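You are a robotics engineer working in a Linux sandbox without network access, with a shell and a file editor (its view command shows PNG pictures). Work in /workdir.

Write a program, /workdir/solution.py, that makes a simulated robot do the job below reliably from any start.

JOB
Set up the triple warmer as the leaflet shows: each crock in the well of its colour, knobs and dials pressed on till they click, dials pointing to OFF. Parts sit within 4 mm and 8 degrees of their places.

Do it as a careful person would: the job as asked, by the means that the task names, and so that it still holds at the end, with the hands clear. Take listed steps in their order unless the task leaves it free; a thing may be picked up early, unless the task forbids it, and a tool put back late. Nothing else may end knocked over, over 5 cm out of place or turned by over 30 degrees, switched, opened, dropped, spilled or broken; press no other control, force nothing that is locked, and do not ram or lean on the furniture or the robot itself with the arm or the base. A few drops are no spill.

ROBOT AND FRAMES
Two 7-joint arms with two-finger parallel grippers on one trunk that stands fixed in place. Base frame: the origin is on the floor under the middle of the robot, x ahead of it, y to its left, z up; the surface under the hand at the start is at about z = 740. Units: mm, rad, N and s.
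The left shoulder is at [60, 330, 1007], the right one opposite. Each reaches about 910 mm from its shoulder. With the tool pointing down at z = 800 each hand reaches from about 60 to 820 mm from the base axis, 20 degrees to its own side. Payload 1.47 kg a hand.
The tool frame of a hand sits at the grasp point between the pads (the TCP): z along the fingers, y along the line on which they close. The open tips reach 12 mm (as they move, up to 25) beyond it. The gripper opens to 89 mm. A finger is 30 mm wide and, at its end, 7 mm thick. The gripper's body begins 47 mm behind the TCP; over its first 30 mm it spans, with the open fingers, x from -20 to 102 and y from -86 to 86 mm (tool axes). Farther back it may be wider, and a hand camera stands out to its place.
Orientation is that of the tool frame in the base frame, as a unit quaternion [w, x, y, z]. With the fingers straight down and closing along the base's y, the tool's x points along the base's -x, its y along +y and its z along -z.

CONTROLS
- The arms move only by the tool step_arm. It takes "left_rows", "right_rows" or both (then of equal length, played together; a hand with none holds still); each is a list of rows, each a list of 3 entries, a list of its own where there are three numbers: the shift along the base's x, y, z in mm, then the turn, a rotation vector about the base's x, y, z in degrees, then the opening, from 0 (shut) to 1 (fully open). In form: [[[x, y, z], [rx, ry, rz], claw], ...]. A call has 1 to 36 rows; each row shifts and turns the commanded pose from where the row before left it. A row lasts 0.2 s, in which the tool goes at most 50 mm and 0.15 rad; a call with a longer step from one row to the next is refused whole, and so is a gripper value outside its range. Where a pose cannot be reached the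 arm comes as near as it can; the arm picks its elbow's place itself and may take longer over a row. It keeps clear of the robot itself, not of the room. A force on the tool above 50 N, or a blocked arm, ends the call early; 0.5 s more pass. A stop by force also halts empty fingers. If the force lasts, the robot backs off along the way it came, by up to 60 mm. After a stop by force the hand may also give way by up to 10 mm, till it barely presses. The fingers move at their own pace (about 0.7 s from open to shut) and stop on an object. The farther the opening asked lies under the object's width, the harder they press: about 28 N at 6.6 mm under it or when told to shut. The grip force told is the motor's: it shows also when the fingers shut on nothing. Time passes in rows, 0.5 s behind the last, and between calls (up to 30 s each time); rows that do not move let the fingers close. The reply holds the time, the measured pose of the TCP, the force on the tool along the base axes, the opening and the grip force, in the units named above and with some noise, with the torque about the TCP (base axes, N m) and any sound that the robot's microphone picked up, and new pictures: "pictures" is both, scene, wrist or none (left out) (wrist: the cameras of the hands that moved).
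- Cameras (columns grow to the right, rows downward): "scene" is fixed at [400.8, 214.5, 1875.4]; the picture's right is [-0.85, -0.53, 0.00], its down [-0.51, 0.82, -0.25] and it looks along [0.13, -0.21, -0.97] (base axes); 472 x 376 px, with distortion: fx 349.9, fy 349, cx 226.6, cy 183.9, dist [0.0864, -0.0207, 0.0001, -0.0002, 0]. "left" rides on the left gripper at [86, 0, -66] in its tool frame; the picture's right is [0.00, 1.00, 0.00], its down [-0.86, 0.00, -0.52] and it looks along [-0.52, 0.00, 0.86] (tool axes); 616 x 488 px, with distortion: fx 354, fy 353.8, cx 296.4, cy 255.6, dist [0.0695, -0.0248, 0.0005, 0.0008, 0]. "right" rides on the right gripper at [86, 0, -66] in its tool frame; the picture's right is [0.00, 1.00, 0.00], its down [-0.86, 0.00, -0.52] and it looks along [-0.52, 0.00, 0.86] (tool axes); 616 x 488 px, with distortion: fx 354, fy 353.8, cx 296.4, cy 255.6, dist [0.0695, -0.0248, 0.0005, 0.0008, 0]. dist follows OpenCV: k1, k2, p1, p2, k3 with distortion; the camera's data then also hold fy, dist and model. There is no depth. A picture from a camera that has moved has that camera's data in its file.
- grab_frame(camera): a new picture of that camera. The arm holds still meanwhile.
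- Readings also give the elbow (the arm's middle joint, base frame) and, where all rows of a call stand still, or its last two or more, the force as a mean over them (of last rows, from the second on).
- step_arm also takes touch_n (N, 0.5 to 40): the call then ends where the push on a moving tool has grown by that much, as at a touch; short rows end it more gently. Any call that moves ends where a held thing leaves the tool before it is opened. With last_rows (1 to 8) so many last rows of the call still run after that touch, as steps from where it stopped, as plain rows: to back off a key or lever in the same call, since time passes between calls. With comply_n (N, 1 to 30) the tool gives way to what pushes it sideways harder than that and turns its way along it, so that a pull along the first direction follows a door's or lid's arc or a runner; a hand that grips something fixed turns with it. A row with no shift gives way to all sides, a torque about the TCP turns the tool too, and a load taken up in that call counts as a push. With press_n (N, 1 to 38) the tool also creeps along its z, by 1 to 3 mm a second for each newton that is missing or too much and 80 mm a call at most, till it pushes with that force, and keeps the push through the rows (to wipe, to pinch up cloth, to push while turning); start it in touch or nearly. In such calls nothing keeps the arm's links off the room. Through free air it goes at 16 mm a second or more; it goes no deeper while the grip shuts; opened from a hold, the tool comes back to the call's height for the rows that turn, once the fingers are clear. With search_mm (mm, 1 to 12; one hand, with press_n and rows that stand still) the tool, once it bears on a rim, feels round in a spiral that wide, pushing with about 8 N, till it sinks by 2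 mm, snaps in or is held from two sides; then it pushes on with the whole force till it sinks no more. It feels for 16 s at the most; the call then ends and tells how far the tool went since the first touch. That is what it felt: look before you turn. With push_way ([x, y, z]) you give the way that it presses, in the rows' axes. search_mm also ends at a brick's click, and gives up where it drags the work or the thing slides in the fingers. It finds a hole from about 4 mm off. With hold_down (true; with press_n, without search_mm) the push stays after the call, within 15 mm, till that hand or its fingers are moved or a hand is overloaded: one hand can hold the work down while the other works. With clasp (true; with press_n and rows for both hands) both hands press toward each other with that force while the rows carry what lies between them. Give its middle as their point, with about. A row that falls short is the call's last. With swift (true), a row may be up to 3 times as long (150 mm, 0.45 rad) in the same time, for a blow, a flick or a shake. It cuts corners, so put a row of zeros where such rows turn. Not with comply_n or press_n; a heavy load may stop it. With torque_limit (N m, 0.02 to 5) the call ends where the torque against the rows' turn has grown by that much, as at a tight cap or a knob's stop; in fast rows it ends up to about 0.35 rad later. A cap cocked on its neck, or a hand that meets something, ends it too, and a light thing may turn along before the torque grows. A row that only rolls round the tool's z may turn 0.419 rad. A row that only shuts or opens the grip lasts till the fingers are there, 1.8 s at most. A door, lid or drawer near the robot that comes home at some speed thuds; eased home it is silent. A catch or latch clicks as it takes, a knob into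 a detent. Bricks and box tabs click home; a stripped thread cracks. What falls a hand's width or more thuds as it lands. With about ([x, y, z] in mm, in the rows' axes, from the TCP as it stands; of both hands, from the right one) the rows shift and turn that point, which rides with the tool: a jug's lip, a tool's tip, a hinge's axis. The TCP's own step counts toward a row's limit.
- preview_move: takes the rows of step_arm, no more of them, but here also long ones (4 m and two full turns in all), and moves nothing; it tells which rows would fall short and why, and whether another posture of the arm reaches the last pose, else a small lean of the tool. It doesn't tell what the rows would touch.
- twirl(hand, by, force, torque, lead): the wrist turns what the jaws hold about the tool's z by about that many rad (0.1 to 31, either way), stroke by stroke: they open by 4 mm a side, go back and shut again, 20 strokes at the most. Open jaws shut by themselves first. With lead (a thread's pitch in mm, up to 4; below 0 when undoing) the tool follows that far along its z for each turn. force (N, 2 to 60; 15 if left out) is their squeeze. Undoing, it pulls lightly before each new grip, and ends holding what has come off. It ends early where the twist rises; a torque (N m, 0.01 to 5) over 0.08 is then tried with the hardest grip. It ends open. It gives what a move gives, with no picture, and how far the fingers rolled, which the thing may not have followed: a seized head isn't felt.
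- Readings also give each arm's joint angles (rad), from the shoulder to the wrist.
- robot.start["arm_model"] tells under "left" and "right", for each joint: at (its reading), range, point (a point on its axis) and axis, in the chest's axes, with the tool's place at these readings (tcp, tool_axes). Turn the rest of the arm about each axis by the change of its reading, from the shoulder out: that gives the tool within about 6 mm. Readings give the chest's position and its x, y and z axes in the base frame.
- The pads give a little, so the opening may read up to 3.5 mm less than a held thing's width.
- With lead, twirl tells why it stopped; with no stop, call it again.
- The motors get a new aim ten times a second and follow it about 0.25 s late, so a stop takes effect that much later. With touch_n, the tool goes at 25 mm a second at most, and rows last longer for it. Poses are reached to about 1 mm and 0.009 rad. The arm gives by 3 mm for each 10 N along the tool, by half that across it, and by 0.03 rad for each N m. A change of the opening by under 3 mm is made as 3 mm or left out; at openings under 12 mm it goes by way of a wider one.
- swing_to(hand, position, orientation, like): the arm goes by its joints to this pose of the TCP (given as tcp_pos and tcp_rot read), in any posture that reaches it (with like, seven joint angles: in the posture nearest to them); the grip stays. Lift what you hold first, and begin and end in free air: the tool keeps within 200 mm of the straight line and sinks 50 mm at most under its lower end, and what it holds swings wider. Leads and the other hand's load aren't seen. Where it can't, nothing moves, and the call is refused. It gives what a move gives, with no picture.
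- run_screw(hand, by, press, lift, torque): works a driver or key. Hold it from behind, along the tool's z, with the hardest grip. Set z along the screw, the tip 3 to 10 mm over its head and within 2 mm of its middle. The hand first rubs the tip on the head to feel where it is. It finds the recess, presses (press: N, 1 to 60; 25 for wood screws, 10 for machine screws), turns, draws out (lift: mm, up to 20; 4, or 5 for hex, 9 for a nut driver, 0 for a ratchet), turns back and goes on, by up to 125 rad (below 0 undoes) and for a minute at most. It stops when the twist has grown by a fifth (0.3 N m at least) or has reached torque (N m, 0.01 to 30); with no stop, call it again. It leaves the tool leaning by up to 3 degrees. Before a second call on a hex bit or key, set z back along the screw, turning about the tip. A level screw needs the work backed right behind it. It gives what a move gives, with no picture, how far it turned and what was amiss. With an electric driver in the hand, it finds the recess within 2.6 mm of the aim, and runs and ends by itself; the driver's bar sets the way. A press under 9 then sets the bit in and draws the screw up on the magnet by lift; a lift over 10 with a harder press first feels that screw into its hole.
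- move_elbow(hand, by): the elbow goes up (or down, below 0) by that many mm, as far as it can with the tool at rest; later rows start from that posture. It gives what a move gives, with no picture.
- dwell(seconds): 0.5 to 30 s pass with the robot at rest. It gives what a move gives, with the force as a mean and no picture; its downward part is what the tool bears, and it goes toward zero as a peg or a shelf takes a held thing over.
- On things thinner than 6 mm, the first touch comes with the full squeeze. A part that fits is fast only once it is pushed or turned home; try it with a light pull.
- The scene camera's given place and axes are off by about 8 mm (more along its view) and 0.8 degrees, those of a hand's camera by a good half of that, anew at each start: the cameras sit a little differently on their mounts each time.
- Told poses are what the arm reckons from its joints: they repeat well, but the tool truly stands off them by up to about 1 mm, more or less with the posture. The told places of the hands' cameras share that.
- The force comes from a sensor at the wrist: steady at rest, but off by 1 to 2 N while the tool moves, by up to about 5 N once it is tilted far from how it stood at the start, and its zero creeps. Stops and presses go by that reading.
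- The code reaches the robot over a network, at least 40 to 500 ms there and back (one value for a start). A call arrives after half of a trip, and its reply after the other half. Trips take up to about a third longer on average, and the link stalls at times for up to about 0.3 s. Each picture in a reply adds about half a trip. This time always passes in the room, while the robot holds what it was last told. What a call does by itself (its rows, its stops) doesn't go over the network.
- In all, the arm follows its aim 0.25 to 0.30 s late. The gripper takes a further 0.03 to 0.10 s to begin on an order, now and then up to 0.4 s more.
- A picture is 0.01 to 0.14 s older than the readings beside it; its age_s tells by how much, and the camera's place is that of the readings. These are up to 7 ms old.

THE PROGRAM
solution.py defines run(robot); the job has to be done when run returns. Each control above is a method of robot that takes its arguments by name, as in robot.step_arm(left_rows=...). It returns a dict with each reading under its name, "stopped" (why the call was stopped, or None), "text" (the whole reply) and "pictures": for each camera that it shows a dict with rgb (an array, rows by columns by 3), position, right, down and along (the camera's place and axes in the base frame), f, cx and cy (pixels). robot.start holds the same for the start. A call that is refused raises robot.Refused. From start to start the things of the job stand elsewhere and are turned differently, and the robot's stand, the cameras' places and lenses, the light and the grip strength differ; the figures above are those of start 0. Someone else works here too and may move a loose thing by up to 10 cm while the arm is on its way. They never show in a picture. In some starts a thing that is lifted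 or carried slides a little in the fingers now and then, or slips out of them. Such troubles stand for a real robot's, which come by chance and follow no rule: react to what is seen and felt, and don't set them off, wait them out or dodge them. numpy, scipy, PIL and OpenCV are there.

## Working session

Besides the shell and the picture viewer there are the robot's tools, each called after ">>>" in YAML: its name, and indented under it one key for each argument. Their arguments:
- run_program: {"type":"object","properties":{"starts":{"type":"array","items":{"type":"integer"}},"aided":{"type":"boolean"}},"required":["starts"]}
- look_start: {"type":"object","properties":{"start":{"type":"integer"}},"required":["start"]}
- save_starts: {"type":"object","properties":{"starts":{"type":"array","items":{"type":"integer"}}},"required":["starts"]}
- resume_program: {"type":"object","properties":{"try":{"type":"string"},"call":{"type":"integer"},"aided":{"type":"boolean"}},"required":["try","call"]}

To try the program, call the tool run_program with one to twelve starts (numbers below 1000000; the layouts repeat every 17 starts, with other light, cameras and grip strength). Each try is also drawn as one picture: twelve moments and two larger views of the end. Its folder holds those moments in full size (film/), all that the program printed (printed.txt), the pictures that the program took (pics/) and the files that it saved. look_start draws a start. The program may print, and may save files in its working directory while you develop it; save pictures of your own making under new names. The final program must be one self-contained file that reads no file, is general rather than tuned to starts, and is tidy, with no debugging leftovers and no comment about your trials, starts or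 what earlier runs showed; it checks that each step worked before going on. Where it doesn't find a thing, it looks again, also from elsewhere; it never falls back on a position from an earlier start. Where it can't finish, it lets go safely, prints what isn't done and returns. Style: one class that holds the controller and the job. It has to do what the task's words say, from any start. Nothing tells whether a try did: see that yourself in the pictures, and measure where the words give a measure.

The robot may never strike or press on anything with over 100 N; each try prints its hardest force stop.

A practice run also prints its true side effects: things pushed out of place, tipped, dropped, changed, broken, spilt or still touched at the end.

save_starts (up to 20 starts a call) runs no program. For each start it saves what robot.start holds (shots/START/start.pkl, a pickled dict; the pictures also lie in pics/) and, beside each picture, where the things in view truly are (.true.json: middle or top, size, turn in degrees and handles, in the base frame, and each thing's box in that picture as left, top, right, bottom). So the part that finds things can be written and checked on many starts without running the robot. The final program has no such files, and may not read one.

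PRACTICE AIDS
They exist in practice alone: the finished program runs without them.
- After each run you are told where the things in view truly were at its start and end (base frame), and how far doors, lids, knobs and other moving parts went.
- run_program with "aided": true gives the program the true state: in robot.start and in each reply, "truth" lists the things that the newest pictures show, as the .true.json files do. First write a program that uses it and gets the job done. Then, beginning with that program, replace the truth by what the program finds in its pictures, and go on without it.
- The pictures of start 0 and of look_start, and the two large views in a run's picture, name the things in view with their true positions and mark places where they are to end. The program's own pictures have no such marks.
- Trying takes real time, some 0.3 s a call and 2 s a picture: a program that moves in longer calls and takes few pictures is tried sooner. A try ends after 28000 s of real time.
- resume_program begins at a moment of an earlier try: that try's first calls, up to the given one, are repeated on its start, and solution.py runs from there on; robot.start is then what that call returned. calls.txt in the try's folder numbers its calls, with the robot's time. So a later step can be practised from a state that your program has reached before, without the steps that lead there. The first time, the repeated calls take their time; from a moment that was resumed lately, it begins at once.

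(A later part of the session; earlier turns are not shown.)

```bash
cd /workdir && sed -n 330,650p src/g_job.py
```

```text
        for kind in self.missing():
            candidates = map(new_part, self.comb(kind, views, *self.side_of_table(hand)))
            self.parts += itertools.islice((part for part in candidates
                                            if not self.on_warmer(part) and self.locate(part)), 1)

    def name_crocks(self):
        crocks = [part for part in self.parts if part.kind == "crock"]
        for crock, colour in zip(sorted(crocks, key=lambda crock: -redness(crock.shade)), STATIONS):
            crock.colour = colour

    def is_open(self, place):
        """Whether a place lies on the table, off the leaflet and off the parts that are known."""
        x, y, _ = spot(inverse(self.deck), *place)
        point = np.array([[place[0], place[1], TABLE_Z + 15]])
        return (-310 < x < 300 and abs(y) < 600 and clearance(point, np.zeros(1), self.fixtures) > 0
                and all(np.linalg.norm((middle_of(part.kind, part.pose) - place)[:2]) > SHAPES[part.kind].radius
                        for part in self.known_parts()))

    def is_credible(self, match, without=None):
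        """Whether the pictures bear a match out, and it is neither a known part nor reaches into something."""
        hull, middle = carry(match.pose, SHAPES[match.kind].hull), middle_of(match.kind, match.pose)
        twins = [part for part in self.known_parts(without) if part.kind == match.kind]
        return (match.support > LEAST_SUPPORT
                and clearance(hull, np.zeros(len(hull)), self.screens(without) + self.floors + self.fixtures) > -6
                and all(np.linalg.norm(middle_of(part.kind, part.pose) - middle) > 12 for part in twins))

    def match(self, kind, views, place, without=None):
        """The best match of a kind of part that rests on a level surface near a place, if it is credible."""
        views = [view for view in views if sample(view.free, project(view, place[None]))[0] > 0.5]
        views = sorted(views, key=lambda view: np.linalg.norm(spot(view.eye) - place))[:4]
        if not views:
            return None
        screens, reach = self.screens(without), 27 if kind == "cup" else 12
        match = hunt(kind, views, place, reach, self.floor_levels(place, reach + SHAPES[kind].radius), screens)
        match.shade = shade(kind, match.pose, views)
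        return match if self.is_credible(match, without) and (without or colour_suits(kind, match.shade)) else None

    def comb(self, kind, views, middle, half=(97, 97)):
        """Matches of a part at any attitude around a place, the best first; the edges of known things don't count."""
        if not views:
            return []
        known = [(self.deck, deck_outline)] + [(part.pose, SHAPES[part.kind].outline) for part in self.known_parts()]
        screens = self.screens()
        views = [without_outlines(view, known, screens) for view in views]
        places = np.vstack([plan_grid((middle[0], middle[1], TABLE_Z + CUBE * level), half, CUBE).reshape(-1, 3)
                            for level in (0.5, 1.5, 2.5)])
        gaps = clearance(places[:, None], np.zeros(1), screens + self.floors, 200.0)
        places = places[gaps < CUBE / 2 + np.hypot(SHAPES[kind].radius, SHAPES[kind].height / 2)]
        matches = [refined(kind, pose, views, screens) for pose in rummage(kind, views, places, screens)[:50]]
        matches = [polished(match, views, screens) for match in distinct(matches)[:5]]
        return [Record(**vars(match), shade=shade(kind, match.pose, views))
                for match in distinct(matches) if self.is_credible(match)][:3]

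    def views_around(self, place):
        points = plan_grid((place[0], place[1], TABLE_Z + 30), (91, 91), 45).reshape(-1, 3)
        points[WARMER_BLOCK(carry(inverse(self.deck), points)) < 0, 2] += DECK_HEIGHT - 20
        return self.views_of(points, 5, (270, 330), self.screens(), nearest_hand(place))

    def search(self, part):
        """Matches for a lost part: around where it was lost, then on the whole table, then on and by the warmer."""
        views = self.views_around(part.lost_at)
        yield from self.comb(part.kind, views, part.lost_at)
        yield from self.sightings(views)
        for hand in sorted(HANDS, key=lambda hand: hand != nearest_hand(part.lost_at)):
            views = self.scan_side(hand)
            yield from self.sightings(views)
            yield from self.comb(part.kind, views, *self.side_of_table(hand))
        places = carry(self.deck, [(x, y, 0) for x in (-110, 90) for y in (-200, 0, 200)])
        for place in sorted(places, key=lambda place: np.linalg.norm(place - part.lost_at)):
            yield from self.comb(part.kind, self.views_around(place), place)

    def could_be(self, part, match):
        """Whether a match has a part's kind, and a crock's colour too."""
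        if match.kind == part.kind == "crock":
            crocks = [crock for crock in self.parts if crock.kind == "crock"]
            return part is min(crocks, key=lambda crock: abs(redness(crock.shade) - redness(match.shade)))
        return match.kind == part.kind

    def find_again(self, part):
        ghosts = []
        for match in self.search(part):
            if self.could_be(part, match) and all(np.linalg.norm(spot(match.pose) - ghost) > 6 for ghost in ghosts):
                part.pose = match.pose
                if self.locate(part):
                    part.lost_at = None
                    return
                ghosts.append(spot(match.pose))
        self.parts = [other for other in self.parts if other is not part]
        raise Setback(f"the {part.kind} wasn't found again")

    def views_of(self, points, count, distances, screens, hand):
        """Takes pictures that show these points, from directions that differ."""
        target = points.mean(0)
        self.set_opening(hand, 0)
        tools = np.vstack([viewpoints(target, distance, range(-165, 166, 15), range(-30, 61, 15), (25, 10))
                           for distance in distances])
        tools, costs = self.open_views(hand, tools)
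        if not len(tools):
            return []
        eyes = self.eyes_at(hand, tools)
        sights = spot(eyes) - target
        costs += 3 * (1 - self.coverage(hand, eyes, points).mean(1)) + np.linalg.norm(sights, axis=1) / 100
        costs += np.maximum(np.abs(angle_between(sights, UP) - 36) - 6, 0) / 15 + np.random.uniform(0, 0.15, len(costs))
        near = np.argsort(costs)[:60 * count]
        hidden = [1 - in_sight(points, spot(eye), screens + self.fixtures).mean() for eye in eyes[near]]
        costs = costs[near] + 3 * np.array(hidden)
        chosen = [near[costs.argmin()]]
        while len(chosen) < count:
            apart = angle_between(sights[near, None], sights[chosen]).min(1)
            chosen.append(near[np.argmin(costs + np.maximum(65 - apart, 0) / 20 + 2 * (apart < 20))])
        return self.tour(hand, tools[chosen])

    def close_views(self, part, count, hand=None):
        shape = SHAPES[part.kind]
        hull = carry(part.pose, shape.hull[::1 + len(shape.hull) // 12])
        points = np.vstack([hull, 2 * middle_of(part.kind, part.pose) - hull])
        views = self.views_of(points, count, shape.radius + np.array([175, 240]), self.screens(part),
                              hand or nearest_hand(spot(part.pose)))
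        if not views:
            raise Setback(f"the camera can't get near the {part.kind}")
        return views

    def locate(self, part):
        """Brings a loose part's pose up to date from close views; tells whether it is there."""
        views = self.close_views(part, 2 if tilt_of(part.pose) < 20 and part.lost_at is None else 3)
        screens = self.screens(part)
        matches = [refined(part.kind, part.pose, views, screens),
                   self.match(part.kind, views, middle_of(part.kind, part.pose), part)]
        match = distinct(filter(None, matches))[0]
        if match.support < 0.5 or part.lost_at is not None:
            match = polished(match, views, screens)
        if not self.is_credible(match, part):
            return False
        part.pose = fit_part(part.kind, match.pose, views, screens, (3, 3, 3, 5, 5, 5), rounds=((3, 2, 2),))
        if tilt_of(part.pose) < LEVEL[part.kind]:
            part.pose = fit_part(part.kind, levelled(part.kind, part.pose), views, screens, (2, 2, 2, 0.01, 0.01, 2),
                                 rounds=((3, 2),))
        if part.kind == "dial" and tilt_of(part.pose) < 60:
            marked = with_pointer(part.pose, views, screens)
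            part.pose = flipped("dial", part.pose) if marked is None else marked
        elif part.kind == "cup":
            part.pose = with_mouth(part.pose, views, screens)
        return True

    def measure(self, part):
        if not self.locate(part):
            part.lost_at = middle_of(part.kind, part.pose)
            raise Setback(f"the {part.kind} isn't where it was")

    def track_deck(self, hand):
        """Fits the warmer's pose to a hand's last picture, starting from where that hand first saw it."""
        view, screens, slack = self.lens[hand], self.screens()[:-1], (2, 2, 0.5, 0.01, 0.01, 0.5)
        deck = fit(deck_outline, self.deck_seen_by[hand], [view], slack, screens, ((8, 5), (3, 2, 2)))
        self.deck_lost = support(deck_outline, deck, [view], screens) < 0.3
        if self.deck_lost:
            raise Setback("the warmer isn't where it was")
        self.move_deck(deck)

    def find_deck_again(self):
        views = self.scan(nearest_hand(spot(self.deck)), spot(self.deck), (150, 240), 4)
        yaws = heading(self.deck[:3, 0]) + np.arange(-40, 41, 1.5)
        for _, deck in match_flat(plan_of(views, self.deck, self.deck[2, 3]), DECK, yaws)[:3]:
            deck = fit(deck_outline, deck, views, (4, 4, 1, 0.01, 0.01, 1))
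            if support(deck_outline, deck, views) > 0.35:
                self.move_deck(deck)
                self.deck_seen_by, self.deck_lost = dict.fromkeys(HANDS, deck), False
                return
        raise Setback("the warmer wasn't found again")

    # ----- Planning --------------------------------------------------------------------------

    def seat_pose(self, seat):
        if not seat.carrier:
            return self.deck @ seat.offset
        return (seat.carrier.part.pose if seat.carrier.part else self.seat_pose(seat.carrier)) @ seat.offset

    def seat_goals(self, seat):
        return self.seat_pose(seat) @ {"rest": SPINS[::12], "dial": SPINS[:1]}.get(seat.kind, SPINS)

    def plan_move(self, part, goals, goal_costs, entry=0, keep_spin=False):
        """The easiest way to take a part and bring it into one of the goal poses, or None.

        The part's spin about its own axis is free, unless it has to be kept.
        """
        spins = SPINS[::12] if part.kind == "rest" else SPINS @ turn("z", np.random.uniform(0, 15))
        if tilt_of(part.pose) > 16 and tilt_of(part.pose) < 164 and part.kind != "rest":
            spins = turn("z", heading(part.pose[2, :3])) @ SPINS[[0, 1, 2, 10, 11, 12, 13, 14, 22, 23]]
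        lift, best = lift_for(entry), Record(cost=MOST_EFFORT)
        way = part.pose[:3, 2] if part.kind == "crock" else None
        for spare in (14, 6):
            for hand in sorted(HANDS, key=lambda hand: hand != nearest_hand(spot(part.pose))):
                obstacles = self.obstacles(hand, part)
                for grip in sorted(grips_of(part.kind), key=lambda grip: abs(grip.lean)):
                    setting = lift, padded_gripper(grip.width, grip.width + spare), self.floors, obstacles
                    picks = part.pose @ spins @ grip.tools[:, None]
                    taking = efforts(hand, picks, *setting, best.cost, way)
                    if way is not None and tilt_of(part.pose) > 16:
                        taking = np.maximum(taking, efforts(hand, picks, *setting, best.cost))
                    taking += grip.costs[:, None]
                    rows = np.flatnonzero(taking.min(1) < best.cost)
                    if not len(rows):
                        continue
                    puts = (goals @ spins if keep_spin else goals) @ grip.tools[rows, None]
                    putting = goal_costs + efforts(hand, puts, *setting, best.cost - taking.min() - np.min(goal_costs))
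                    for row, put, cost in zip(rows, puts, putting):
                        j = np.argmin(cost + taking[row] * keep_spin if keep_spin else cost)
                        i = j if keep_spin else taking[row].argmin()
                        if taking[row, i] + cost[j] < best.cost:
                            best = Record(cost=taking[row, i] + cost[j], hand=hand, grip=grip, spare=spare, lift=lift,
                                          pick=picks[row, i], put=put[j], spin=spins[i], way=way)
            if hasattr(best, "hand"):
                return best
        return None

    def plan_seating(self, part, seat):
        if tilt_of(part.pose) > (16 if part.kind in ("crock", "lid") else 6) and part.kind != "rest":
            return None
        return self.plan_move(part, self.seat_goals(seat), 0, seat.entry, keep_spin=part.kind == "dial")

    def onward_costs(self, part, poses, goals, goal_costs, entry):
        """For each of these poses of a part, how much harder than from the best one its way into a goal pose is."""
        costs = np.full(len(poses), MOST_EFFORT)
        for hand, grip in itertools.product(HANDS, grips_of(part.kind)):
            balls = padded_gripper(grip.width, grip.width + 10)
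            setting = lift_for(entry), balls, self.floors, self.obstacles(hand, part)
            picks, puts = poses[:, None] @ SPINS[::12] @ grip.tools[:, None, None], goals @ grip.tools[:, None]
            rough = grip.costs + efforts(hand, picks[:, ::7], *setting).min((1, 2))
            if np.isfinite(rough).any():
                row = np.argmin(rough + efforts(hand, puts[:, ::2 * (len(goals) // 40) + 1], *setting).min(1))
                putting = grip.costs[row] + np.min(goal_costs + efforts(hand, puts[row], *setting))
                costs = np.minimum(costs, putting + efforts(hand, picks[row], *setting, MOST_EFFORT - putting).min(1))
        return np.minimum(costs - costs.min(), 6)

    def free_places(self, part):
        """Level places on the table with room around them, as poses, and their costs."""
        radius = SHAPES[part.kind].radius
        points = plan_grid(spot(self.deck, -20), (175, 540), 20).reshape(-1, 3)
        column = points[:, None] * [1, 1, 0] + [(0, 0, TABLE_Z + z) for z in (14, 30, 60)]
        gaps = clearance(column, np.zeros(3), self.screens(part) + self.fixtures, 110.0) - radius
        reach = np.min([np.linalg.norm((points - SHOULDER[hand])[:, :2], axis=1) for hand in HANDS], 0)
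        costs = np.where(gaps > 15, (np.maximum(80 - gaps, 0) / 35) ** 2 + ((reach - 450) / 160) ** 2, np.inf)
        x, y, _ = carry(inverse(self.deck), points).T
        costs[(x > 70) & (np.abs(y) < 290)] = np.inf
        places, place_costs = list(part.places), []
        for index in np.argsort(costs):
            if len(place_costs) == 8 or costs[index] > 8:
                break
            if all(np.linalg.norm((points[index] - other)[:2]) > 55 for other in places):
                levels = self.floor_levels(points[index], radius + 18)
                if len(levels) == 1:
                    places.append(np.r_[points[index, :2], levels[0]])
                    place_costs.append(costs[index])
        return np.reshape(places[len(part.places):], (-1, 3)), np.array(place_costs)

    def plan_relay(self, part):
        """A move that sets a part down where it is easy to go on from: upright if it can be, else on its side."""
        places, place_costs = self.free_places(part)
        seat = next(seat for seat in self.seats if suits(part, seat) and not seat.part)
        goals, costs, entry = self.seat_goals(seat), 0, seat.entry
        for tilts in map(np.array, RELAY_TILTS[part.kind] if len(places) else ()):
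            lying = tilts[0] > 0
            stances = shift(z=2 * lying) @ stance(part.kind, tilts[:, None], np.arange(0, 360, 30.0))
            poses = shift(*places.T)[:, None] @ stances[:, None]
            onward = self.onward_costs(part, poses[0].reshape(-1, 4, 4), goals, costs, entry).reshape(len(places), -1)
            onward = onward if lying else onward.min(1, keepdims=True) + 0 * onward
            costs = np.tile((np.abs(tilts - tilts[0])[:, None, None] / 15 + place_costs[:, None] + onward).ravel(), 2)
            goals, entry = np.vstack([poses.reshape(-1, 4, 4) @ spin for spin in SPINS[::12]]), 0
            move = self.plan_move(part, goals, costs - costs.min())
            if move:
                return move
        return None

    def plan_shove(self, part):
        """A push with the closed fingers that brings a part on the table out into the open, or None."""
        hull, middle = carry(part.pose, SHAPES[part.kind].hull), middle_of(part.kind, part.pose)
        floor, things = self.floor_levels(middle, 5).max(), self.screens(part) + self.fixtures
        frames, lengths = self.deck @ turn("z", np.arange(0, 360, 7.5)), np.arange(0, 221, 10.0)
        offsets = lengths[:, None] * frames[:, None, :3, 0]
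        gaps = clearance(hull + offsets[..., None, :] + 3 * UP, np.zeros(len(hull)), things + self.floors)
        x, y, _ = np.moveaxis(carry(inverse(self.deck), middle + offsets), -1, 0)
        free = np.minimum.accumulate((gaps > min(gaps[0, 0], 0) - 1) & (x > -220) & (np.abs(y) < 560), 1)
        room = clearance((middle + offsets)[..., None, :], np.zeros(1), things, 50 + SHAPES[part.kind].radius)
        gains = np.where(free & (lengths > 15), room - room[0, 0] - lengths / 25, -np.inf)
        tips = shift(z=floor + min(0.4 * np.ptp(hull[:, 2]), 8) - middle[2]) @ pushing_tools()
        setting = 50, padded_gripper(0), self.floors
        for index, hand in itertools.product(np.argsort(-gains.max(1))[:np.sum(gains.max(1) > -3)], HANDS):
            way = frames[index, :3, 0]
            starts = shift(*middle - (np.max((middle - hull) @ way) + 10) * way) @ turn("z", heading(way)) @ tips
            costs = efforts(hand, starts, *setting, self.obstacles(hand))
            rows = np.argsort(costs)[:20]
            along = shift(*((lengths + 10)[:, None] * way).T)[:, None] @ starts[rows]
            onward = np.maximum.accumulate(efforts(hand, along, *setting, self.obstacles(hand, part)))
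            worth = gains[index, :, None] - (costs[rows] + onward) / 4
            if worth.max() > -5:
                end, row = np.unravel_index(worth.argmax(), worth.shape)
                return Record(hand=hand, start=starts[rows[row]], end=along[end, row], goal=middle + lengths[end] * way)
        return None

    # ----- Handling --------------------------------------------------------------------------

    def pick_up(self, part, move):
        hand, kind = move.hand, part.kind
        grasp = inverse(part.pose) @ move.pick
        self.travel(hand, lifted(move.pick, move.lift, move.way))
        self.set_opening(hand, move.grip.width + move.spare)
        self.confirm(part, self.look(hand))
        self.glide(hand, lifted(part.pose @ grasp, move.lift - 10, move.way))
        self.glide(hand, part.pose @ grasp, 25, touch_n=5)
        if np.linalg.norm(spot(self.tool(hand)) - spot(part.pose @ grasp)) > 3:
            self.back_off(hand, move.way)
            raise Setback(f"the fingers met something on the way to the {kind}")
        self.set_opening(hand, 0)
        if abs(self.opening(hand) - move.grip.width + 1) > 4 or self.opening(hand) < 2:
            self.set_opening(hand, move.grip.width + move.spare)
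            self.back_off(hand, move.way)
            raise Setback(f"the fingers didn't close on the {kind} as they should")
        self.load = Record(part=part, move=move, width=self.opening(hand), site=move.spin @ move.grip.site,
                           pose=inverse(self.tool(hand)) @ part.pose, origin=part.pose)
        self.load.pose[1, 3] -= spot(self.load.pose @ self.load.site)[1]
        if self.glide(hand, shift(z=move.lift) @ self.tool(hand), 60):
            raise Setback(f"the {kind} didn't come free")
```

```bash
cd /workdir && sed -n 650,949p src/g_job.py
```

```text
            raise Setback(f"the {kind} didn't come free")

    def confirm(self, part, view):
        """Checks in a last picture that a part hasn't moved, and takes over its exact place."""
        screens = self.screens(part)
        pose = fit_part(part.kind, part.pose, [view], screens, (3, 3, 0.3, 0.3, 0.3, 1.5), rounds=((8, 5, 3), (2, 2)))
        outline = SHAPES[part.kind].outline
        if len(seen_outline(outline, part.pose, view, screens)[0]) < 15:
            return
        if np.linalg.norm(spot(pose) - spot(part.pose)) > 4 or support(outline, pose, [view], screens) < 0.25:
            raise Setback(f"the {part.kind} has moved")
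        part.pose = pose

    def back_off(self, hand, way=None):
        self.glide(hand, lifted(self.tool(hand), 55, way), 60)

    def let_go(self, hand):
        load, self.load = self.load, None
        load.part.pose = self.tool(hand) @ load.pose
        self.set_opening(hand, load.width + load.move.spare)
        self.back_off(hand)

    def see_load(self, view):
        """Brings the held part's pose in the hand up to date; where it doesn't match, the part may have slid."""
        load, kind = self.load, self.load.part.kind
        screens, expected = self.screens(load.part), view.tool @ load.pose
        pivot = shift(*spot(expected @ load.site)) @ turn("z", heading(view.tool[:3, 1]) - 90)
        overhang = np.sign(spot(inverse(pivot) @ expected)[1]) * (kind == "crock")
        slack = {"crock": (2, 1, 2, 3, 4, 3), "rest": (1.2, 0.4, 1, 0.6, 1.2, 0.6)}.get(kind, (2, 0.4, 2, 0.6, 4, 0.6))
        outline, doubt = SHAPES[kind].outline, 0.14 if kind == "rest" else 0.04

        def fitted(aside, drop, lean, sag):
            start = pivot @ twist((aside, 0, -drop, -sag * overhang, lean, 0)) @ inverse(pivot) @ expected
            pose = fit_part(kind, start, [view], screens, slack, pivot)
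            return support(outline, pose, [view], screens) - doubt * bool(aside or drop or lean), pose

        options = [fitted(0, 0, 0, 0)]
        if 0 < support(outline, expected, [view], screens) < 0.42 and options[0][0] < (0.62 if overhang else 0.5):
            slides = itertools.product((0, 4, -4), (0, 4, 8), (0, 10, -10), (0, 4, 8) if overhang else (0,))
            options += [fitted(*slide) for slide in slides]
        score, pose = max(options, key=lambda option: option[0])
        if score > 0.25:
            steep = angle_between(pose[:3, 2], spot(view.eye) - spot(pose)) < 55
            marked = with_pointer(pose, [view], screens) if kind == "dial" and steep else None
            load.pose = inverse(view.tool) @ (pose if marked is None else marked)
        load.part.pose = view.tool @ load.pose

    def see_seat(self, hand, seat):
        """Takes a picture and brings the load, the warmer and what carries the seat up to date."""
        view = self.look(hand)
        if self.load:
            self.see_load(view)
        self.track_deck(hand)
        self.see_carrier(seat, [view])
        return view

    def see_carrier(self, seat, views):
        """Follows the crock or lid that carries a seat; it has some play in its own seat."""
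        if seat.carrier:
            base = seat.carrier.part
            starts = [base.pose, *(self.seat_pose(seat.carrier) @ NUDGES)][:8 if base.kind == "lid" else 1]
            base.pose = best_fit(base.kind, starts, views, self.screens(base), (2, 2, 0.5, 0.2, 0.2, 0.01))[0]

    def seated_tool(self, hand, seat):
        """The tool pose that puts the held part into its seat with the least turning."""
        pose = self.seat_pose(seat)
        spin = heading((inverse(pose) @ self.tool(hand) @ self.load.pose)[:3, 0])
        spin = {"dial": 0, "rest": 180 * round(spin / 180)}.get(seat.kind, spin)
        return pose @ turn("z", spin) @ inverse(self.load.pose)

    def lower(self, hand, goal, seat):
        """Lowers the held part until it touches, a dial feeling round for its shaft; tells whether it got in."""
        deep_enough = goal[2, 3] + np.clip(0.4 * seat.entry, 3.5, 8)
        self.glide(hand, shift(z=-5) @ goal, 12, touch_n=4)
        if seat.kind == "dial" and self.tool(hand)[2, 3] > deep_enough:
            self.step(hand, rows=3, press_n=6, search_mm=4, push_way=[0, 0, -1])
        return self.tool(hand)[2, 3] < deep_enough

    def insert(self, hand, seat, move):
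        """Lowers the held part into its seat; where it lands on the rim, it is tried a little to each side."""
        self.travel(hand, shift(z=move.lift) @ move.put)
        for radius in (0, 1.2, 2.4):
            for height in (seat.entry + 9, seat.entry + 4):
                self.see_seat(hand, seat)
                self.glide(hand, shift(z=height) @ self.seated_tool(hand, seat), 25, touch_n=5)
            for aside in [np.eye(4)] + [shift(*spot(turn("z", a), radius)) for a in TAP_HEADINGS if radius]:
                goal = aside @ self.seated_tool(hand, seat)
                self.glide(hand, shift(z=seat.entry + 2) @ goal, 25, touch_n=5)
                if self.lower(hand, goal, seat):
                    self.let_go(hand)
                    return
                self.glide(hand, shift(z=seat.entry + 4) @ goal, 60)
            self.glide(hand, shift(z=seat.entry + 25) @ goal, 60)
        raise Setback(f"the {seat.name} doesn't go in")

    def set_down(self, planned):
        """Sets the held part down where this tool pose was meant to bring it."""
        move, part = self.load.move, self.load.part
        hand, goal = move.hand, planned @ inverse(move.pick) @ self.load.origin
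        self.travel(hand, shift(z=move.lift) @ planned)
        self.see_load(self.look(hand))
        spin = heading((inverse(goal) @ planned @ self.load.pose)[:3, 0])
        put = goal @ turn("z", spin) @ inverse(self.load.pose)
        part.places.append(spot(goal))
        if not self.glide(hand, shift(z=12) @ put, 25, touch_n=5):
            self.glide(hand, shift(z=-3 if tilt_of(goal) < 45 else 0) @ put, 10, touch_n=3)
        if self.tool(hand)[2, 3] - put[2, 3] > 6:
            self.glide(hand, shift(z=move.lift) @ put, 60)
            raise Setback(f"something lies where the {part.kind} was to go")
        self.let_go(hand)

    def put_back(self):
        """Frees the hand of its part: where the part came from, or else on whatever lies below."""
        hand = self.load.move.hand
        with contextlib.suppress(Setback):
            self.set_down(self.load.move.pick)
        with contextlib.suppress(Setback):
            if self.load:
                self.glide(hand, shift(z=TABLE_Z - self.tool(hand)[2, 3]) @ self.tool(hand), 25, touch_n=6)
                self.let_go(hand)

    def sits_in(self, seat, views):
        """Fits a part's pose near its seat; tells whether it sits there, and a dial whether it points to OFF."""
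        part, wanted = seat.part, self.seat_pose(seat)
        screens = self.screens(part)
        spin = turn("z", heading((inverse(wanted) @ part.pose)[:3, 0]))
        plays = {"rest": turn("y", (0, 3, -3)), "lid": NUDGES}.get(part.kind, NUDGES[:1])
        pose, score = best_fit(part.kind, wanted @ plays @ spin, views, screens, (1, 1, 0.5, 0.7, 0.7, 0.5))
        miss = inverse(wanted) @ pose
        if score < 0.35 or np.linalg.norm(spot(miss)) > 3.8 or tilt_of(miss) > 6:
            return False
        if part.kind == "dial":
            pose = with_pointer(pose, views, screens)
            if pose is None or abs(heading((inverse(wanted) @ pose)[:3, 0])) > (7 if seat.clicked else 4):
                return False
        part.pose = pose if part.kind == "rest" else wanted @ shift(*spot(miss)[:2]) @ turn("z", heading(miss[:3, 0]))
        return True

    def check_seated(self, seat):
        hand = seat.hand
        if hand in self.away and self.sits_in(seat, [self.see_seat(hand, seat)]):
            return True
        views = self.close_views(seat.part, 3, hand)
        self.track_deck(hand)
        self.see_carrier(seat, views)
        return self.sits_in(seat, views)

    def press_home(self, seat):
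        """Presses on a part's top with the edge of the closed fingertips until it snaps."""
        part = seat.part
        leans = np.array([8, -8, 16, -16, 24, 32, 40])
        tips = shift(z=SHAPES[part.kind].height) @ turn("y", -leans) @ POINT_DOWN
        touches = (SPINS[:, None] @ tips @ shift(14 * np.sign(leans), 0, -tip_reach(0))).reshape(-1, 4, 4)
        tools, balls = part.pose @ touches, padded_gripper(0)
        costs = {side: efforts(side, tools, 50, balls, self.floors, self.obstacles(side, part))
                 + 0.3 * (side != seat.hand) for side in HANDS}
        hand = seat.hand = min(HANDS, key=lambda side: costs[side].min())
        touch = touches[costs[hand].argmin()]
        self.travel(hand, shift(z=50) @ part.pose @ touch)
        self.set_opening(hand, 0)
        self.see_seat(hand, seat)
        self.glide(hand, shift(z=8) @ part.pose @ touch, 25, touch_n=5)
        self.glide(hand, shift(z=-4) @ part.pose @ touch, 10, touch_n=3)
        for force in (12, 20, 28, 34, 38):
            if not self.snapped:
                self.step(hand, rows=5, press_n=force, push_way=[0, 0, -1], comply_n=2)
        for _ in range(3):
            if not self.snapped and self.force(hand)[2] < 43:
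                self.step(hand, (0, 0, -1), rows=3)
        seat.clicked, seat.presses = self.snapped, seat.presses + 1
        self.back_off(hand)

    # ----- The job ---------------------------------------------------------------------------

    def loose_parts(self):
        return [part for part in self.parts if not any(part is seat.part for seat in self.seats)]

    def parts_for(self, seat):
        return [part for part in self.loose_parts() if suits(part, seat) and part.tries < MOST_TRIES]

    def relay(self, part):
        """Moves a part to a free place; tells whether there was a way."""
        move = self.plan_relay(part)
        if move:
            self.pick_up(part, move)
            self.set_down(move.put)
        return bool(move)

    def shove(self, part):
        """Pushes a part out of a tight place; tells whether there was a way."""
        push = None if self.on_warmer(part) else self.plan_shove(part)
        if push:
            self.travel(push.hand, shift(z=50) @ push.start)
            self.set_opening(push.hand, 0)
            self.confirm(part, self.look(push.hand))
            if not self.glide(push.hand, push.start, 25, touch_n=4):
                self.glide(push.hand, push.end, 25, touch_n=6)
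                part.lost_at = push.goal + spot(self.tool(push.hand)) - spot(push.end)
            self.back_off(push.hand)
        return bool(push)

    def effort_to_take(self, part, later=False):
        """How hard a part is to take: now, or later when the parts that come before it are seated."""
        earlier = itertools.takewhile(lambda seat: later and seat.kind != part.kind, self.seats)
        self.reserved = [(self.seat_pose(seat), SHAPES[seat.kind].solid) for seat in earlier if not seat.carrier]
        move, self.reserved = self.plan_move(part, part.pose[None], 0, keep_spin=True), []
        return move.cost if move else np.inf

    def fetch_out(self, part):
        """Moves a part into the open if the warmer's parts would shut it in."""
        near = WARMER_BLOCK(spot(inverse(self.deck), *middle_of(part.kind, part.pose))) < 75
        if part.lost_at is None and near and self.effort_to_take(part, later=True) > 1.5:
            self.measure(part)
            if self.effort_to_take(part, later=True) >= max(self.effort_to_take(part) + 0.8, 2):
                self.relay(part)
        return True

    def fetch(self, seat):
        """Puts a part into a seat, or else brings it or its neighbour to a better place."""
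        place = spot(self.seat_pose(seat))
        part = min(self.parts_for(seat), key=lambda part: (part.tries // 4, not self.on_warmer(part),
                                                           np.linalg.norm(spot(part.pose) - place)))
        part.tries += 1
        self.measure(part)
        move = self.plan_seating(part, seat)
        if move:
            self.pick_up(part, move)
            self.snapped = False
            self.insert(move.hand, seat, move)
            seat.part, seat.hand, seat.clicked, seat.presses = part, move.hand, self.snapped, 0
        elif not self.relay(part) and not self.shove(part):
            others = [other for other in self.loose_parts() if other is not part]
            neighbour = min(others, key=lambda other: np.linalg.norm(spot(other.pose) - spot(part.pose)), default=None)
            if neighbour is None or np.linalg.norm(spot(neighbour.pose) - spot(part.pose)) > 130:
                raise Setback(f"there is no way to take the {part.kind}")
            self.measure(neighbour)
            self.relay(neighbour)

    def advance(self, seat):
        """Takes one step toward filling a seat; returns True once nothing more is to be done for it."""
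        stray = next((part for part in self.loose_parts()
                      if self.on_warmer(part) and not suits(part, seat) and part.tries < MOST_TRIES), None)
        if stray:
            stray.tries += 1
            self.measure(stray)
            self.relay(stray)
        elif seat.part is None:
            if not self.parts_for(seat):
                return True
            self.fetch(seat)
        elif not self.check_seated(seat):
            if not seat.clicked:
                seat.part = None
            raise Setback(f"the {seat.name} doesn't sit right")
        elif seat.clicked or seat.kind not in PRESSED_ON:
            seat.done = True
        elif seat.presses < 3:
            self.press_home(seat)
        else:
            seat.part = None
            raise Setback(f"the {seat.name} doesn't click")
        return seat.done

    def attempt(self, step, *arguments):
        """Runs a step, once all that was lost is found, and returns its result.

        After a setback it frees the hand and returns False.
        """
        try:
            if self.deck_lost:
                self.find_deck_again()
            for part in self.parts:
                if part.lost_at is not None:
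                    self.find_again(part)
            return step(*arguments)
        except (Setback, self.robot.Refused) as setback:
            print("Setback:", setback)
            if self.load:
                self.put_back()
            return False

    def install(self, seat):
        if not seat.carrier or seat.carrier.done:
            any(self.attempt(self.advance, seat) for _ in range(24))

    def run(self):
        if any(self.attempt(self.survey) for _ in range(3)):
            for part in self.parts:
                any(self.attempt(self.fetch_out, part) for _ in range(3))
            for seat in self.seats:
                self.install(seat)
        for hand in 3 * HANDS:
            if hand in self.away:
                self.attempt(self.park, hand)
        undone = [seat.name for seat in self.seats if not seat.done]
        print("Not done: " + ", ".join(undone) if undone else "The warmer is set up.")


def run(robot):
    WarmerSetup(robot).run()
```

```bash
cd /workdir && cat src/f_plan.py && cat dev/lg.sh && ls runs | tail -30
```

```text
# ---------------------------------------------------------------------------------------------
# Grips and seats
# ---------------------------------------------------------------------------------------------

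# Where a part can be gripped, the best site first: a frame whose y is the line of closing, and the width there.
GRIP_SITES = {
    "rest": [(shift(z=72), 54), (shift(z=15), 30), (shift(z=44) @ turn("z", 90), 6)],
    "dial": [(shift(z=11), 31), (shift(z=7), 31), (shift(z=9) @ turn("x", 90), 18)],
    "crock": [(shift(0, 43.5, 64), 16), (shift(0, -43.5, 64), 16)],
    "lid": [(shift(z=23.5), 12.8)],
    "knob": [(shift(z=22.5), 30), (shift(z=5.5), 20.8), (shift(z=13.5) @ turn("x", 90), 27)],
    "cup": [(shift(z=48), 34), (shift(z=31), 34), (shift(z=31) @ turn("x", 90), 62)]}
SPINS = turn("z", np.arange(0, 360, 15.0))
NUDGES = shift(*np.vstack([[0, 0, 0], spot(SPINS[::4], 2.5)]).T)
STEEPEST_TOOL, MOST_EFFORT = 81, 14.0

# Per kind, in the leaflet's order: what carries it, its foot's x and z there, and how far it slides in.
SEATING = {"rest": ("deck", SLOT_X, -20, 22), "dial": ("deck", SHAFT_X, 0, 12), "crock": ("deck", WELL_X, -46, 46),
           "lid": ("crock", 0, 68, 7), "knob": ("lid", 0, 14, 14), "cup": ("deck", POCKET[0], -25, 25)}
PRESSED_ON = ("dial", "knob")
LEVEL = {"rest": 1.5, "dial": 6, "crock": 2, "lid": 2, "knob": 7, "cup": 4}
RELAY_TILTS = {"rest": [(90,)], "crock": [(0,)], "lid": [(0,)], "dial": [(0, 12), (90, 108)],
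               "knob": [(0, 12), (85, 112)], "cup": [(0, 8), (90,)]}


def list_seats():
    """All seats in the order of work; in each step the one farthest from its parts comes first."""
    seats = []
    for kind, (base, x, z, entry) in SEATING.items():
        colours = [None] if kind == "cup" else list(STATIONS)[::1 if base != "deck" else -1]
        for colour in colours:
            carrier = next((seat for seat in seats if (seat.kind, seat.colour) == (base, colour)), None)
            y = 0 if carrier else STATIONS.get(colour, POCKET[1])
            seats.append(Record(kind=kind, colour=colour, name=" ".join(filter(None, (colour, kind))), carrier=carrier,
                                offset=shift(x, y, z) @ turn("z", 90 * (kind == "dial")), entry=entry,
                                part=None, hand=None, clicked=False, presses=0, done=False))
    return seats


def new_part(match):
    return Record(kind=match.kind, pose=match.pose, shade=match.shade, colour=None, lost_at=None, places=[], tries=0)


def suits(part, seat):
    return part.kind == seat.kind and part.colour in (None, seat.colour)


@functools.cache
def grips_of(kind):
    """Families of grips: tool poses in the part's frame that share a site and a lean about the closing axis."""
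    families = []
    nips = [(1.3, 0), (1.2, 13.8), (1.2, -13.8), (3, 12), (3, -12)] * (kind == "rest")
    depth, aside = np.array(list(itertools.product((4, 6, 8.5, 13), (-7, 0, 7))) + nips).T
    costs = (np.maximum(12 - np.minimum(depth, 15 - np.abs(aside)), 0) / 8) ** 2 + 0.01 * np.abs(aside)
    for (rank, (site, width)), lean in itertools.product(enumerate(GRIP_SITES[kind]), range(-180, 180, 10)):
        tools = site @ turn("y", -lean) @ POINT_DOWN @ shift(aside, 0, depth - tip_reach(width))
        balls = gripper_balls(width + 4)
        free = clearance(carry(tools, balls[:, :3]), balls[:, 3], [(np.eye(4), SHAPES[kind].solid)]) > 1.2
        if free.any():
            extra = min((lean / 16) ** 2, abs(lean) / 10) if kind == "crock" else 0.5 * rank ** 2
            families.append(Record(site=site, width=width, lean=lean, tools=tools[free], costs=costs[free] + extra))
    return families


def lift_for(entry):
    """How high a part is lifted before and after it is carried, if it slides so far into its goal."""
    return 45 + max(entry, 15)


def way_out(tools):
    """The direction nearest to up in which the fingers slide off what they hold."""
    closing = tools[..., :3, 1]
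    return unit(UP - closing[..., 2:] * closing)


def lifted(tools, height, way=None):
    return shift(*np.moveaxis(height * (way_out(tools) if way is None else way), -1, 0)) @ tools


def padded_gripper(*openings):
    return np.vstack([finger_balls(opening) for opening in openings] + [GRIPPER_BODY + [0, 0, 0, 5]])


def efforts(hand, tools, lift, balls, floors, obstacles, bound=np.inf, way=None):
    """Cost of coming to each tool pose from above, or along another way.

    It is infinite where the arm can't do it, and where it exceeds the bound.
    """
    tilt, roll = angle_between(tools[..., :3, 2], -UP), np.abs(tools[..., 2, 1])
    costs = np.where((tilt < STEEPEST_TOOL) & (roll < 0.52),
                     0.5 * (tilt / 35) ** 2 + 12 * np.maximum(roll - 0.15, 0), np.inf)
    joints = np.zeros((2,) + costs.shape + (7,))
    for level, height in enumerate((0, lift)):
        live = costs < bound
        joints[level][live], strain = posture(hand, lifted(tools[live], height, way))
        costs[live] += 0.5 * strain
    costs[np.ptp(joints, axis=0).max(-1) > 0.9] = np.inf
    for solids, heights, wanted in ((floors, [0], 4.5), (obstacles, [0, 0.25 * lift, 0.6 * lift], 9.0)):
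        live = costs < bound
        gaps = np.min([clearance(carry(lifted(tools[live], height, way), balls[:, :3]), balls[:, 3], solids, wanted)
                       for height in heights], 0)
        costs[live] += np.where(gaps > 1, 1.5 * (1 - gaps / wanted) ** 2, np.inf)
    live = costs < bound
    gaps = clearance(*arm_balls(hand, joints[:, live]), obstacles).min(0)
    costs[live] += np.where(gaps > 8, (1 - gaps / 30) ** 2, np.inf)
    return np.where(costs < bound, costs, np.inf)


def pushing_tools():
    """Tool poses whose closed fingers push the origin along x, with their flat or their edge, upright or leaning."""
    yaw, lean, aside = np.array(list(itertools.product(range(0, 360, 90), range(-40, 41, 10), (0, -0.6, 0.6)))).T
    along, across = np.where(yaw % 180, [[7], [15]], [[15], [7]])
    rise = across * np.abs(np.sin(np.radians(lean)))
    return shift(-along, aside * across, rise) @ turn("x", lean) @ turn("z", yaw) @ POINT_DOWN @ shift(z=-tip_reach(0))


def viewpoints(targets, distance, yaws, tilts, aims):
    """Tool poses from which the camera sees the targets, at an angle aim off the tool's axis."""
    yaw, tilt, aim = np.array(list(itertools.product(yaws, tilts, aims))).T
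    back = shift(distance * np.sin(np.radians(aim)), 0, -distance * np.cos(np.radians(aim))) @ shift(*-CAMERA_AT)
    tools = shift(*np.reshape(targets, (-1, 3)).T)[:, None] @ turn("z", yaw) @ turn("y", -tilt) @ POINT_DOWN @ back
    return tools.reshape(-1, 4, 4)


def nearest_hand(place):
    return min(HANDS, key=lambda hand: np.linalg.norm(SHOULDER[hand] - place))


def parked(hand):
    return shift(330, 330 * SIDE[hand], 1090) @ turn("y", -10) @ POINT_DOWN


def detours(hand, count):
    """Postures picked at random in the free air over the table."""
    x, y, z, yaw = np.random.uniform((380, 50, 970, -45), (540, 380, 1040, 45), (10 * count, 4)).T
    joints, strain = posture(hand, shift(x, y * SIDE[hand], z) @ turn("z", yaw) @ turn("y", -10) @ POINT_DOWN)
    return joints[np.isfinite(strain)][:count]


def raised(hand, joints):
    """Postures above this one: with the tool drawn up to two heights, if that can be, and with the shoulder raised."""
    tool, postures = arm_frames(hand, joints)[2], []
    inward = unit((SHOULDER[hand] - spot(tool)) * [1, 1, 0])
    options = shift(*(np.array([0, 30, 60, 100, 150, -40, -80])[:, None] * inward).T) @ tool
    for rise, level in ((20, 950), (60, 1020)):
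        options[:, 2, 3] = max(tool[2, 3] + rise, level)
        drawn_up, strain = posture(hand, options)
        postures += list(drawn_up[np.isfinite(strain)][:1])
    return postures + [joints - [0, 0.4, 0, 0, 0, 0, 0]]


def swing_stops(hand, start, end):
    """Cuts a swing into pieces that stay near their straight lines; gives the joint angles at their ends."""
    places = spot(arm_frames(hand, np.linspace(start, end, 15))[2])
    stray = np.linalg.norm(places[:, None] - np.linspace(places[0], places[-1], 40), axis=2).min(1).max()
    if stray < 160 and places[:, 2].min() > places[[0, -1], 2].min() - 35:
        return [end]
    middle = (start + end) / 2
    return swing_stops(hand, start, middle) + swing_stops(hand, middle, end)


# condensed log: sh dev/lg.sh 014_start2
grep -v "#[0-9]* track_deck\|register\|#[0-9]* confirm \|#[0-9]* pick_up \|gets_shut_in.*False\|press_n\|#[0-9]* check_seated\|#[0-9]* press_home\|calibrate\|find_warmer" /workdir/runs/$1*/log.txt | sed 's/ cpu0\.[0-9]//; s/stopped in row \([0-9]*\).*hand): the force on the tool ch[a-z ]*/stop\1/; s/step_arm //; s/{.touch_n.: \([0-9]\)}/T\1/; s/^[0-9]* #/#/' | cut -c1-${2:-200} | awk '/ T4 /{c++; if(c>2) next} !/ T4 /{if(c>2) print "   ..."c" taps"; c=0} {print}'
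029_start90
029_start91
029_start92
029_start94
029_start95
029_start96
030_start100
030_start101
030_start104
030_start105
030_start107
030_start85
030_start86
030_start90
030_start93
030_start97
030_start98
030_start99
031_start107
031_start108
031_start109
031_start111
031_start112
031_start113
031_start116
031_start117
031_start121
031_start122
031_start124
031_start95
```

```bash
cd /workdir && sh dev/lg.sh 031_start124 | sed -n 1,200p | cut -c1-220 | tail -70
```

```text
#391 plan_seating lid<424.9 -317.4 749.7 t0.0 h-0> cream lid -> move(right c1.1 lean10 w13 sp14 pick<424.9 -314.1 791.6 t170.0 h-90> put<613.5 90.8 872.3 t170.0 h31>) 
#401 see_load view117 ->  held [ -4.4  -0.1 -41.1] lean 10.0 roll -0.1 spin 89.9
#403 see_load view118 ->  held [ -3.8   0.2 -41.2] lean 10.1 roll -0.3 spin 89.9
   #406 T4 <614.9 92.0 871.5 t169.7 h31> F [ 0.1 -0.8  1.1] op 12.7 stop6
   sits_in [view119] True [  -0.6    0.2   -0.    -0.     0.  -165.3] 0.65
#415 locate lid<681.4 -363.5 747.5 t10.8 h0> -> True 
#415 plan_seating lid<681.4 -363.5 747.5 t10.8 h0> green lid -> move(right c0.6 lean10 w13 sp14 pick<682.0 -368.2 789.3 t179.1 h-87> put<614.9 -25.9 871.5 t170.0 h-30>) 
#426 see_load view123 ->  held [ -4.1  -0.3 -41.1] lean 10.0 roll 0.1 spin 87.2
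#428 see_load view124 ->  held [ -4.   -0.4 -41. ] lean 10.2 roll 0.3 spin 87.2
   #431 T4 <615.4 -26.0 871.6 t169.8 h-30> F [ 0.  -0.5  0.8] op 12.7 stop6
   sits_in [view125] True [   0.4   -0.6    0.     0.    -0.  -122.9] 0.66
#441 locate knob<450.4 -111.8 755.9 t96.7 h-137> -> True 
#441 plan_seating knob<450.4 -111.8 755.9 t96.7 h-137> red knob ->  
#441 plan_relay knob<450.4 -111.8 755.9 t96.7 h-137> -> move(left c1.9 lean-110 w30 sp14 pick<450.4 -100.9 771.6 t166.7 h-90> put<486.9 477.2 782.9 t155.0 h120>)  cpu9.2
#453 see_load view130 ->  held [14.7  0.3 -8.2] lean -119.4 roll -0.1 spin -14.5
   #457 {} <487.6 476.7 784.1 t145.7 h120> F [ 0.6 -0.8  0.2] op 43.3 stopped in row 2 (left hand): the arm was blocked; the comma 
#457 set_down <486.9 477.2 782.9 t155.0 h120> ->  
#464 locate knob<484.0 483.5 765.7 t85.1 h-4> -> False  cpu1.1
#475 comb knob [view134 view135 view136 view137 view138] [490.8 471.9 766.8] -> []  cpu6.1
#487 comb knob [view139 view140 view141 view142 view143 view144] [559.9 377.  807.7] [265 290] -> []  cpu8.7
#500 comb knob [view145 view146 view147 view148 view149 view150] [ 559.9 -193.   807.7] [265 290] -> []  cpu7.8
#511 comb knob [view151 view152 view153 view154 view155] [495.  292.  807.9] -> []  cpu7.4
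#521 comb knob [view156 view157 view158 view159 view160] [695.  292.  807.9] -> []  cpu7.1
#531 comb knob [view161 view162 view163 view164 view165] [494.9  92.  807.7] -> []  cpu7.5
#541 comb knob [view166 view167 view168 view169 view170] [694.9  92.  807.7] -> []  cpu7.4
#552 comb knob [view171 view172 view173 view174 view175] [ 494.9 -108.   807.6] -> []  cpu7.5
#562 comb knob [view176 view177 view178 view179 view180] [ 694.9 -108.   807.6] -> []  cpu7.2
!! find_again the knob wasn't found again
#566 locate knob<681.7 -203.4 748.2 t0.0 h-0> -> True 
#566 plan_seating knob<681.7 -203.4 748.2 t0.0 h-0> red knob -> move(right c1.2 lean20 w30 sp14 pick<681.1 -207.3 781.5 t160.0 h82> put<615.4 210.7 877.1 t159.9 h39>) 
#576 see_load view184 ->  held [ -5.8  -0.6 -30.2] lean 20.1 roll 0.3 spin -82.2
#578 see_load view185 ->  held [ -5.6  -0.  -30.1] lean 20.2 roll 0.2 spin -82.2
   #581 T4 <614.2 210.2 876.4 t159.7 h39> F [-0.2 -1.   1.2] op 29.5 stop10
   sits_in [view186] True [  0.    0.    0.   -0.   -0.  -29.5] 0.69
   #588 T5 <614.8 201.8 908.4 t172.2 h77> F [ 0.6 -0.6  0.5] op 29.5 stop9
   #589 T3 <615.1 201.8 908.4 t172.2 h77> F [ 0.1 -0.8  0.5] op 29.5 stop3
   sits_in [view188] True [ -0.1   0.    0.   -0.   -0.  -29.5] 0.55
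   #603 T3 <622.9 205.0 899.1 t172.3 h-43> F [ 0.6 -1.   0.2] op 29.5 stop6
   sits_in [view190] False [ -3.7   1.9  -0.1  -0.    0.  -29.5] 0.03
   sits_in [view191 view192 view193] True [ -0.5  -0.1   0.    0.    0.  -29.5] 0.64
   #624 T3 <625.6 207.0 898.4 t171.9 h-29> F [ 0.9 -0.8  0.9] op 29.5 stop6
   sits_in [view195] False [  0.4   0.4   0.5  -0.1   0.1 -29.5] 0.02
   sits_in [view196 view197 view198] True [  0.   -0.1   0.    0.    0.  -29.5] 0.62
#645 locate knob<615.9 212.0 844.3 t0.0 h-43> -> True 
#645 plan_seating knob<615.9 212.0 844.3 t0.0 h-43> red knob -> move(left c0.0 lean0 w30 sp14 pick<615.9 212.0 878.2 t180.0 h-34> put<615.7 212.1 878.4 t179.8 h-14>) 
   #650 T5 <616.5 211.8 885.0 t179.9 h-34> F [ 0.7 -0.5  1.8] op 43.5 stop11
!! pick_up the fingers met something on the way to the knob
#656 locate knob<615.4 212.7 844.4 t0.0 h-43> -> True 
#656 plan_seating knob<615.4 212.7 844.4 t0.0 h-43> red knob -> move(left c0.0 lean0 w30 sp14 pick<615.4 212.7 878.3 t180.0 h-65> put<615.7 212.1 878.4 t179.8 h-14>) 
#665 see_load view205 ->  held [  0.8  -0.2 -33.4] lean 1.7 roll -0.0 spin 22.8
#667 see_load view206 ->  held [  1.5  -0.1 -33.2] lean 2.5 roll -0.1 spin 22.8
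   #670 T4 <613.3 213.3 882.9 t177.6 h-13> F [ 0.4 -1.  -0.1] op 29.5 stop7
   sits_in [view207] True [ 0.2  0.   0.  -0.   0.  23.2] 0.53
   #678 T3 <616.9 201.4 898.2 t172.3 h-81> F [ 0.5 -0.9  1.1] op 0.0 stop6
   sits_in [view209] True [ 0.2 -0.6  0.   0.  -0.  23.2] 0.51
#689 locate knob<595.6 -397.5 738.7 t0.0 h-0> -> True 
#689 plan_seating knob<595.6 -397.5 738.7 t0.0 h-0> cream knob -> move(right c0.3 lean10 w30 sp14 pick<595.1 -399.4 772.5 t170.0 h75> put<615.1 92.5 877.9 t170.1 h31>) 
#699 see_load view213 ->  held [ -2.9  -0.7 -33.1] lean 10.3 roll 0.4 spin -75.1
#701 see_load view214 ->  held [ -2.9  -0.3 -33.1] lean 10.6 roll 0.2 spin -75.2
   #704 T4 <615.7 92.7 878.8 t169.3 h31> F [-0.3 -0.9  0.9] op 29.5 stop8
   sits_in [view215] True [   0.1    0.1    0.     0.     0.  -165.1] 0.55
   #712 T3 <623.8 97.2 899.7 t163.9 h31> F [ 0.  -1.2  1. ] op 0.0 stop5
   sits_in [view217] True [-0.1  1.5  0.   0.   0.  29.6] 0.49
#721 locate cup<385.7 -22.9 749.2 t0.0 h1> -> True 
#721 plan_seating cup<385.7 -22.9 749.2 t0.0 h1> cup -> move(left c0.0 lean0 w34 sp14 pick<385.7 -22.9 808.4 t180.0 h-128> put<542.6 31.7 841.7 t180.0 h-0>) 
#731 see_load view221 ->  held [  0.7  -0.3 -57.2] lean 0.3 roll -0.2 spin 128.8
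#733 see_load view222 ->  held [  1.5  -0.2 -57.4] lean 0.2 roll -0.4 spin 128.8
   #736 T4 <540.8 31.9 841.7 t179.3 h-0> F [ 0.3 -1.4  0.4] op 33.6 stop14
   sits_in [view223] True [ -0.4  -0.2   0.   -0.    0.  128.8] 0.74
cpu 191.395863302
```

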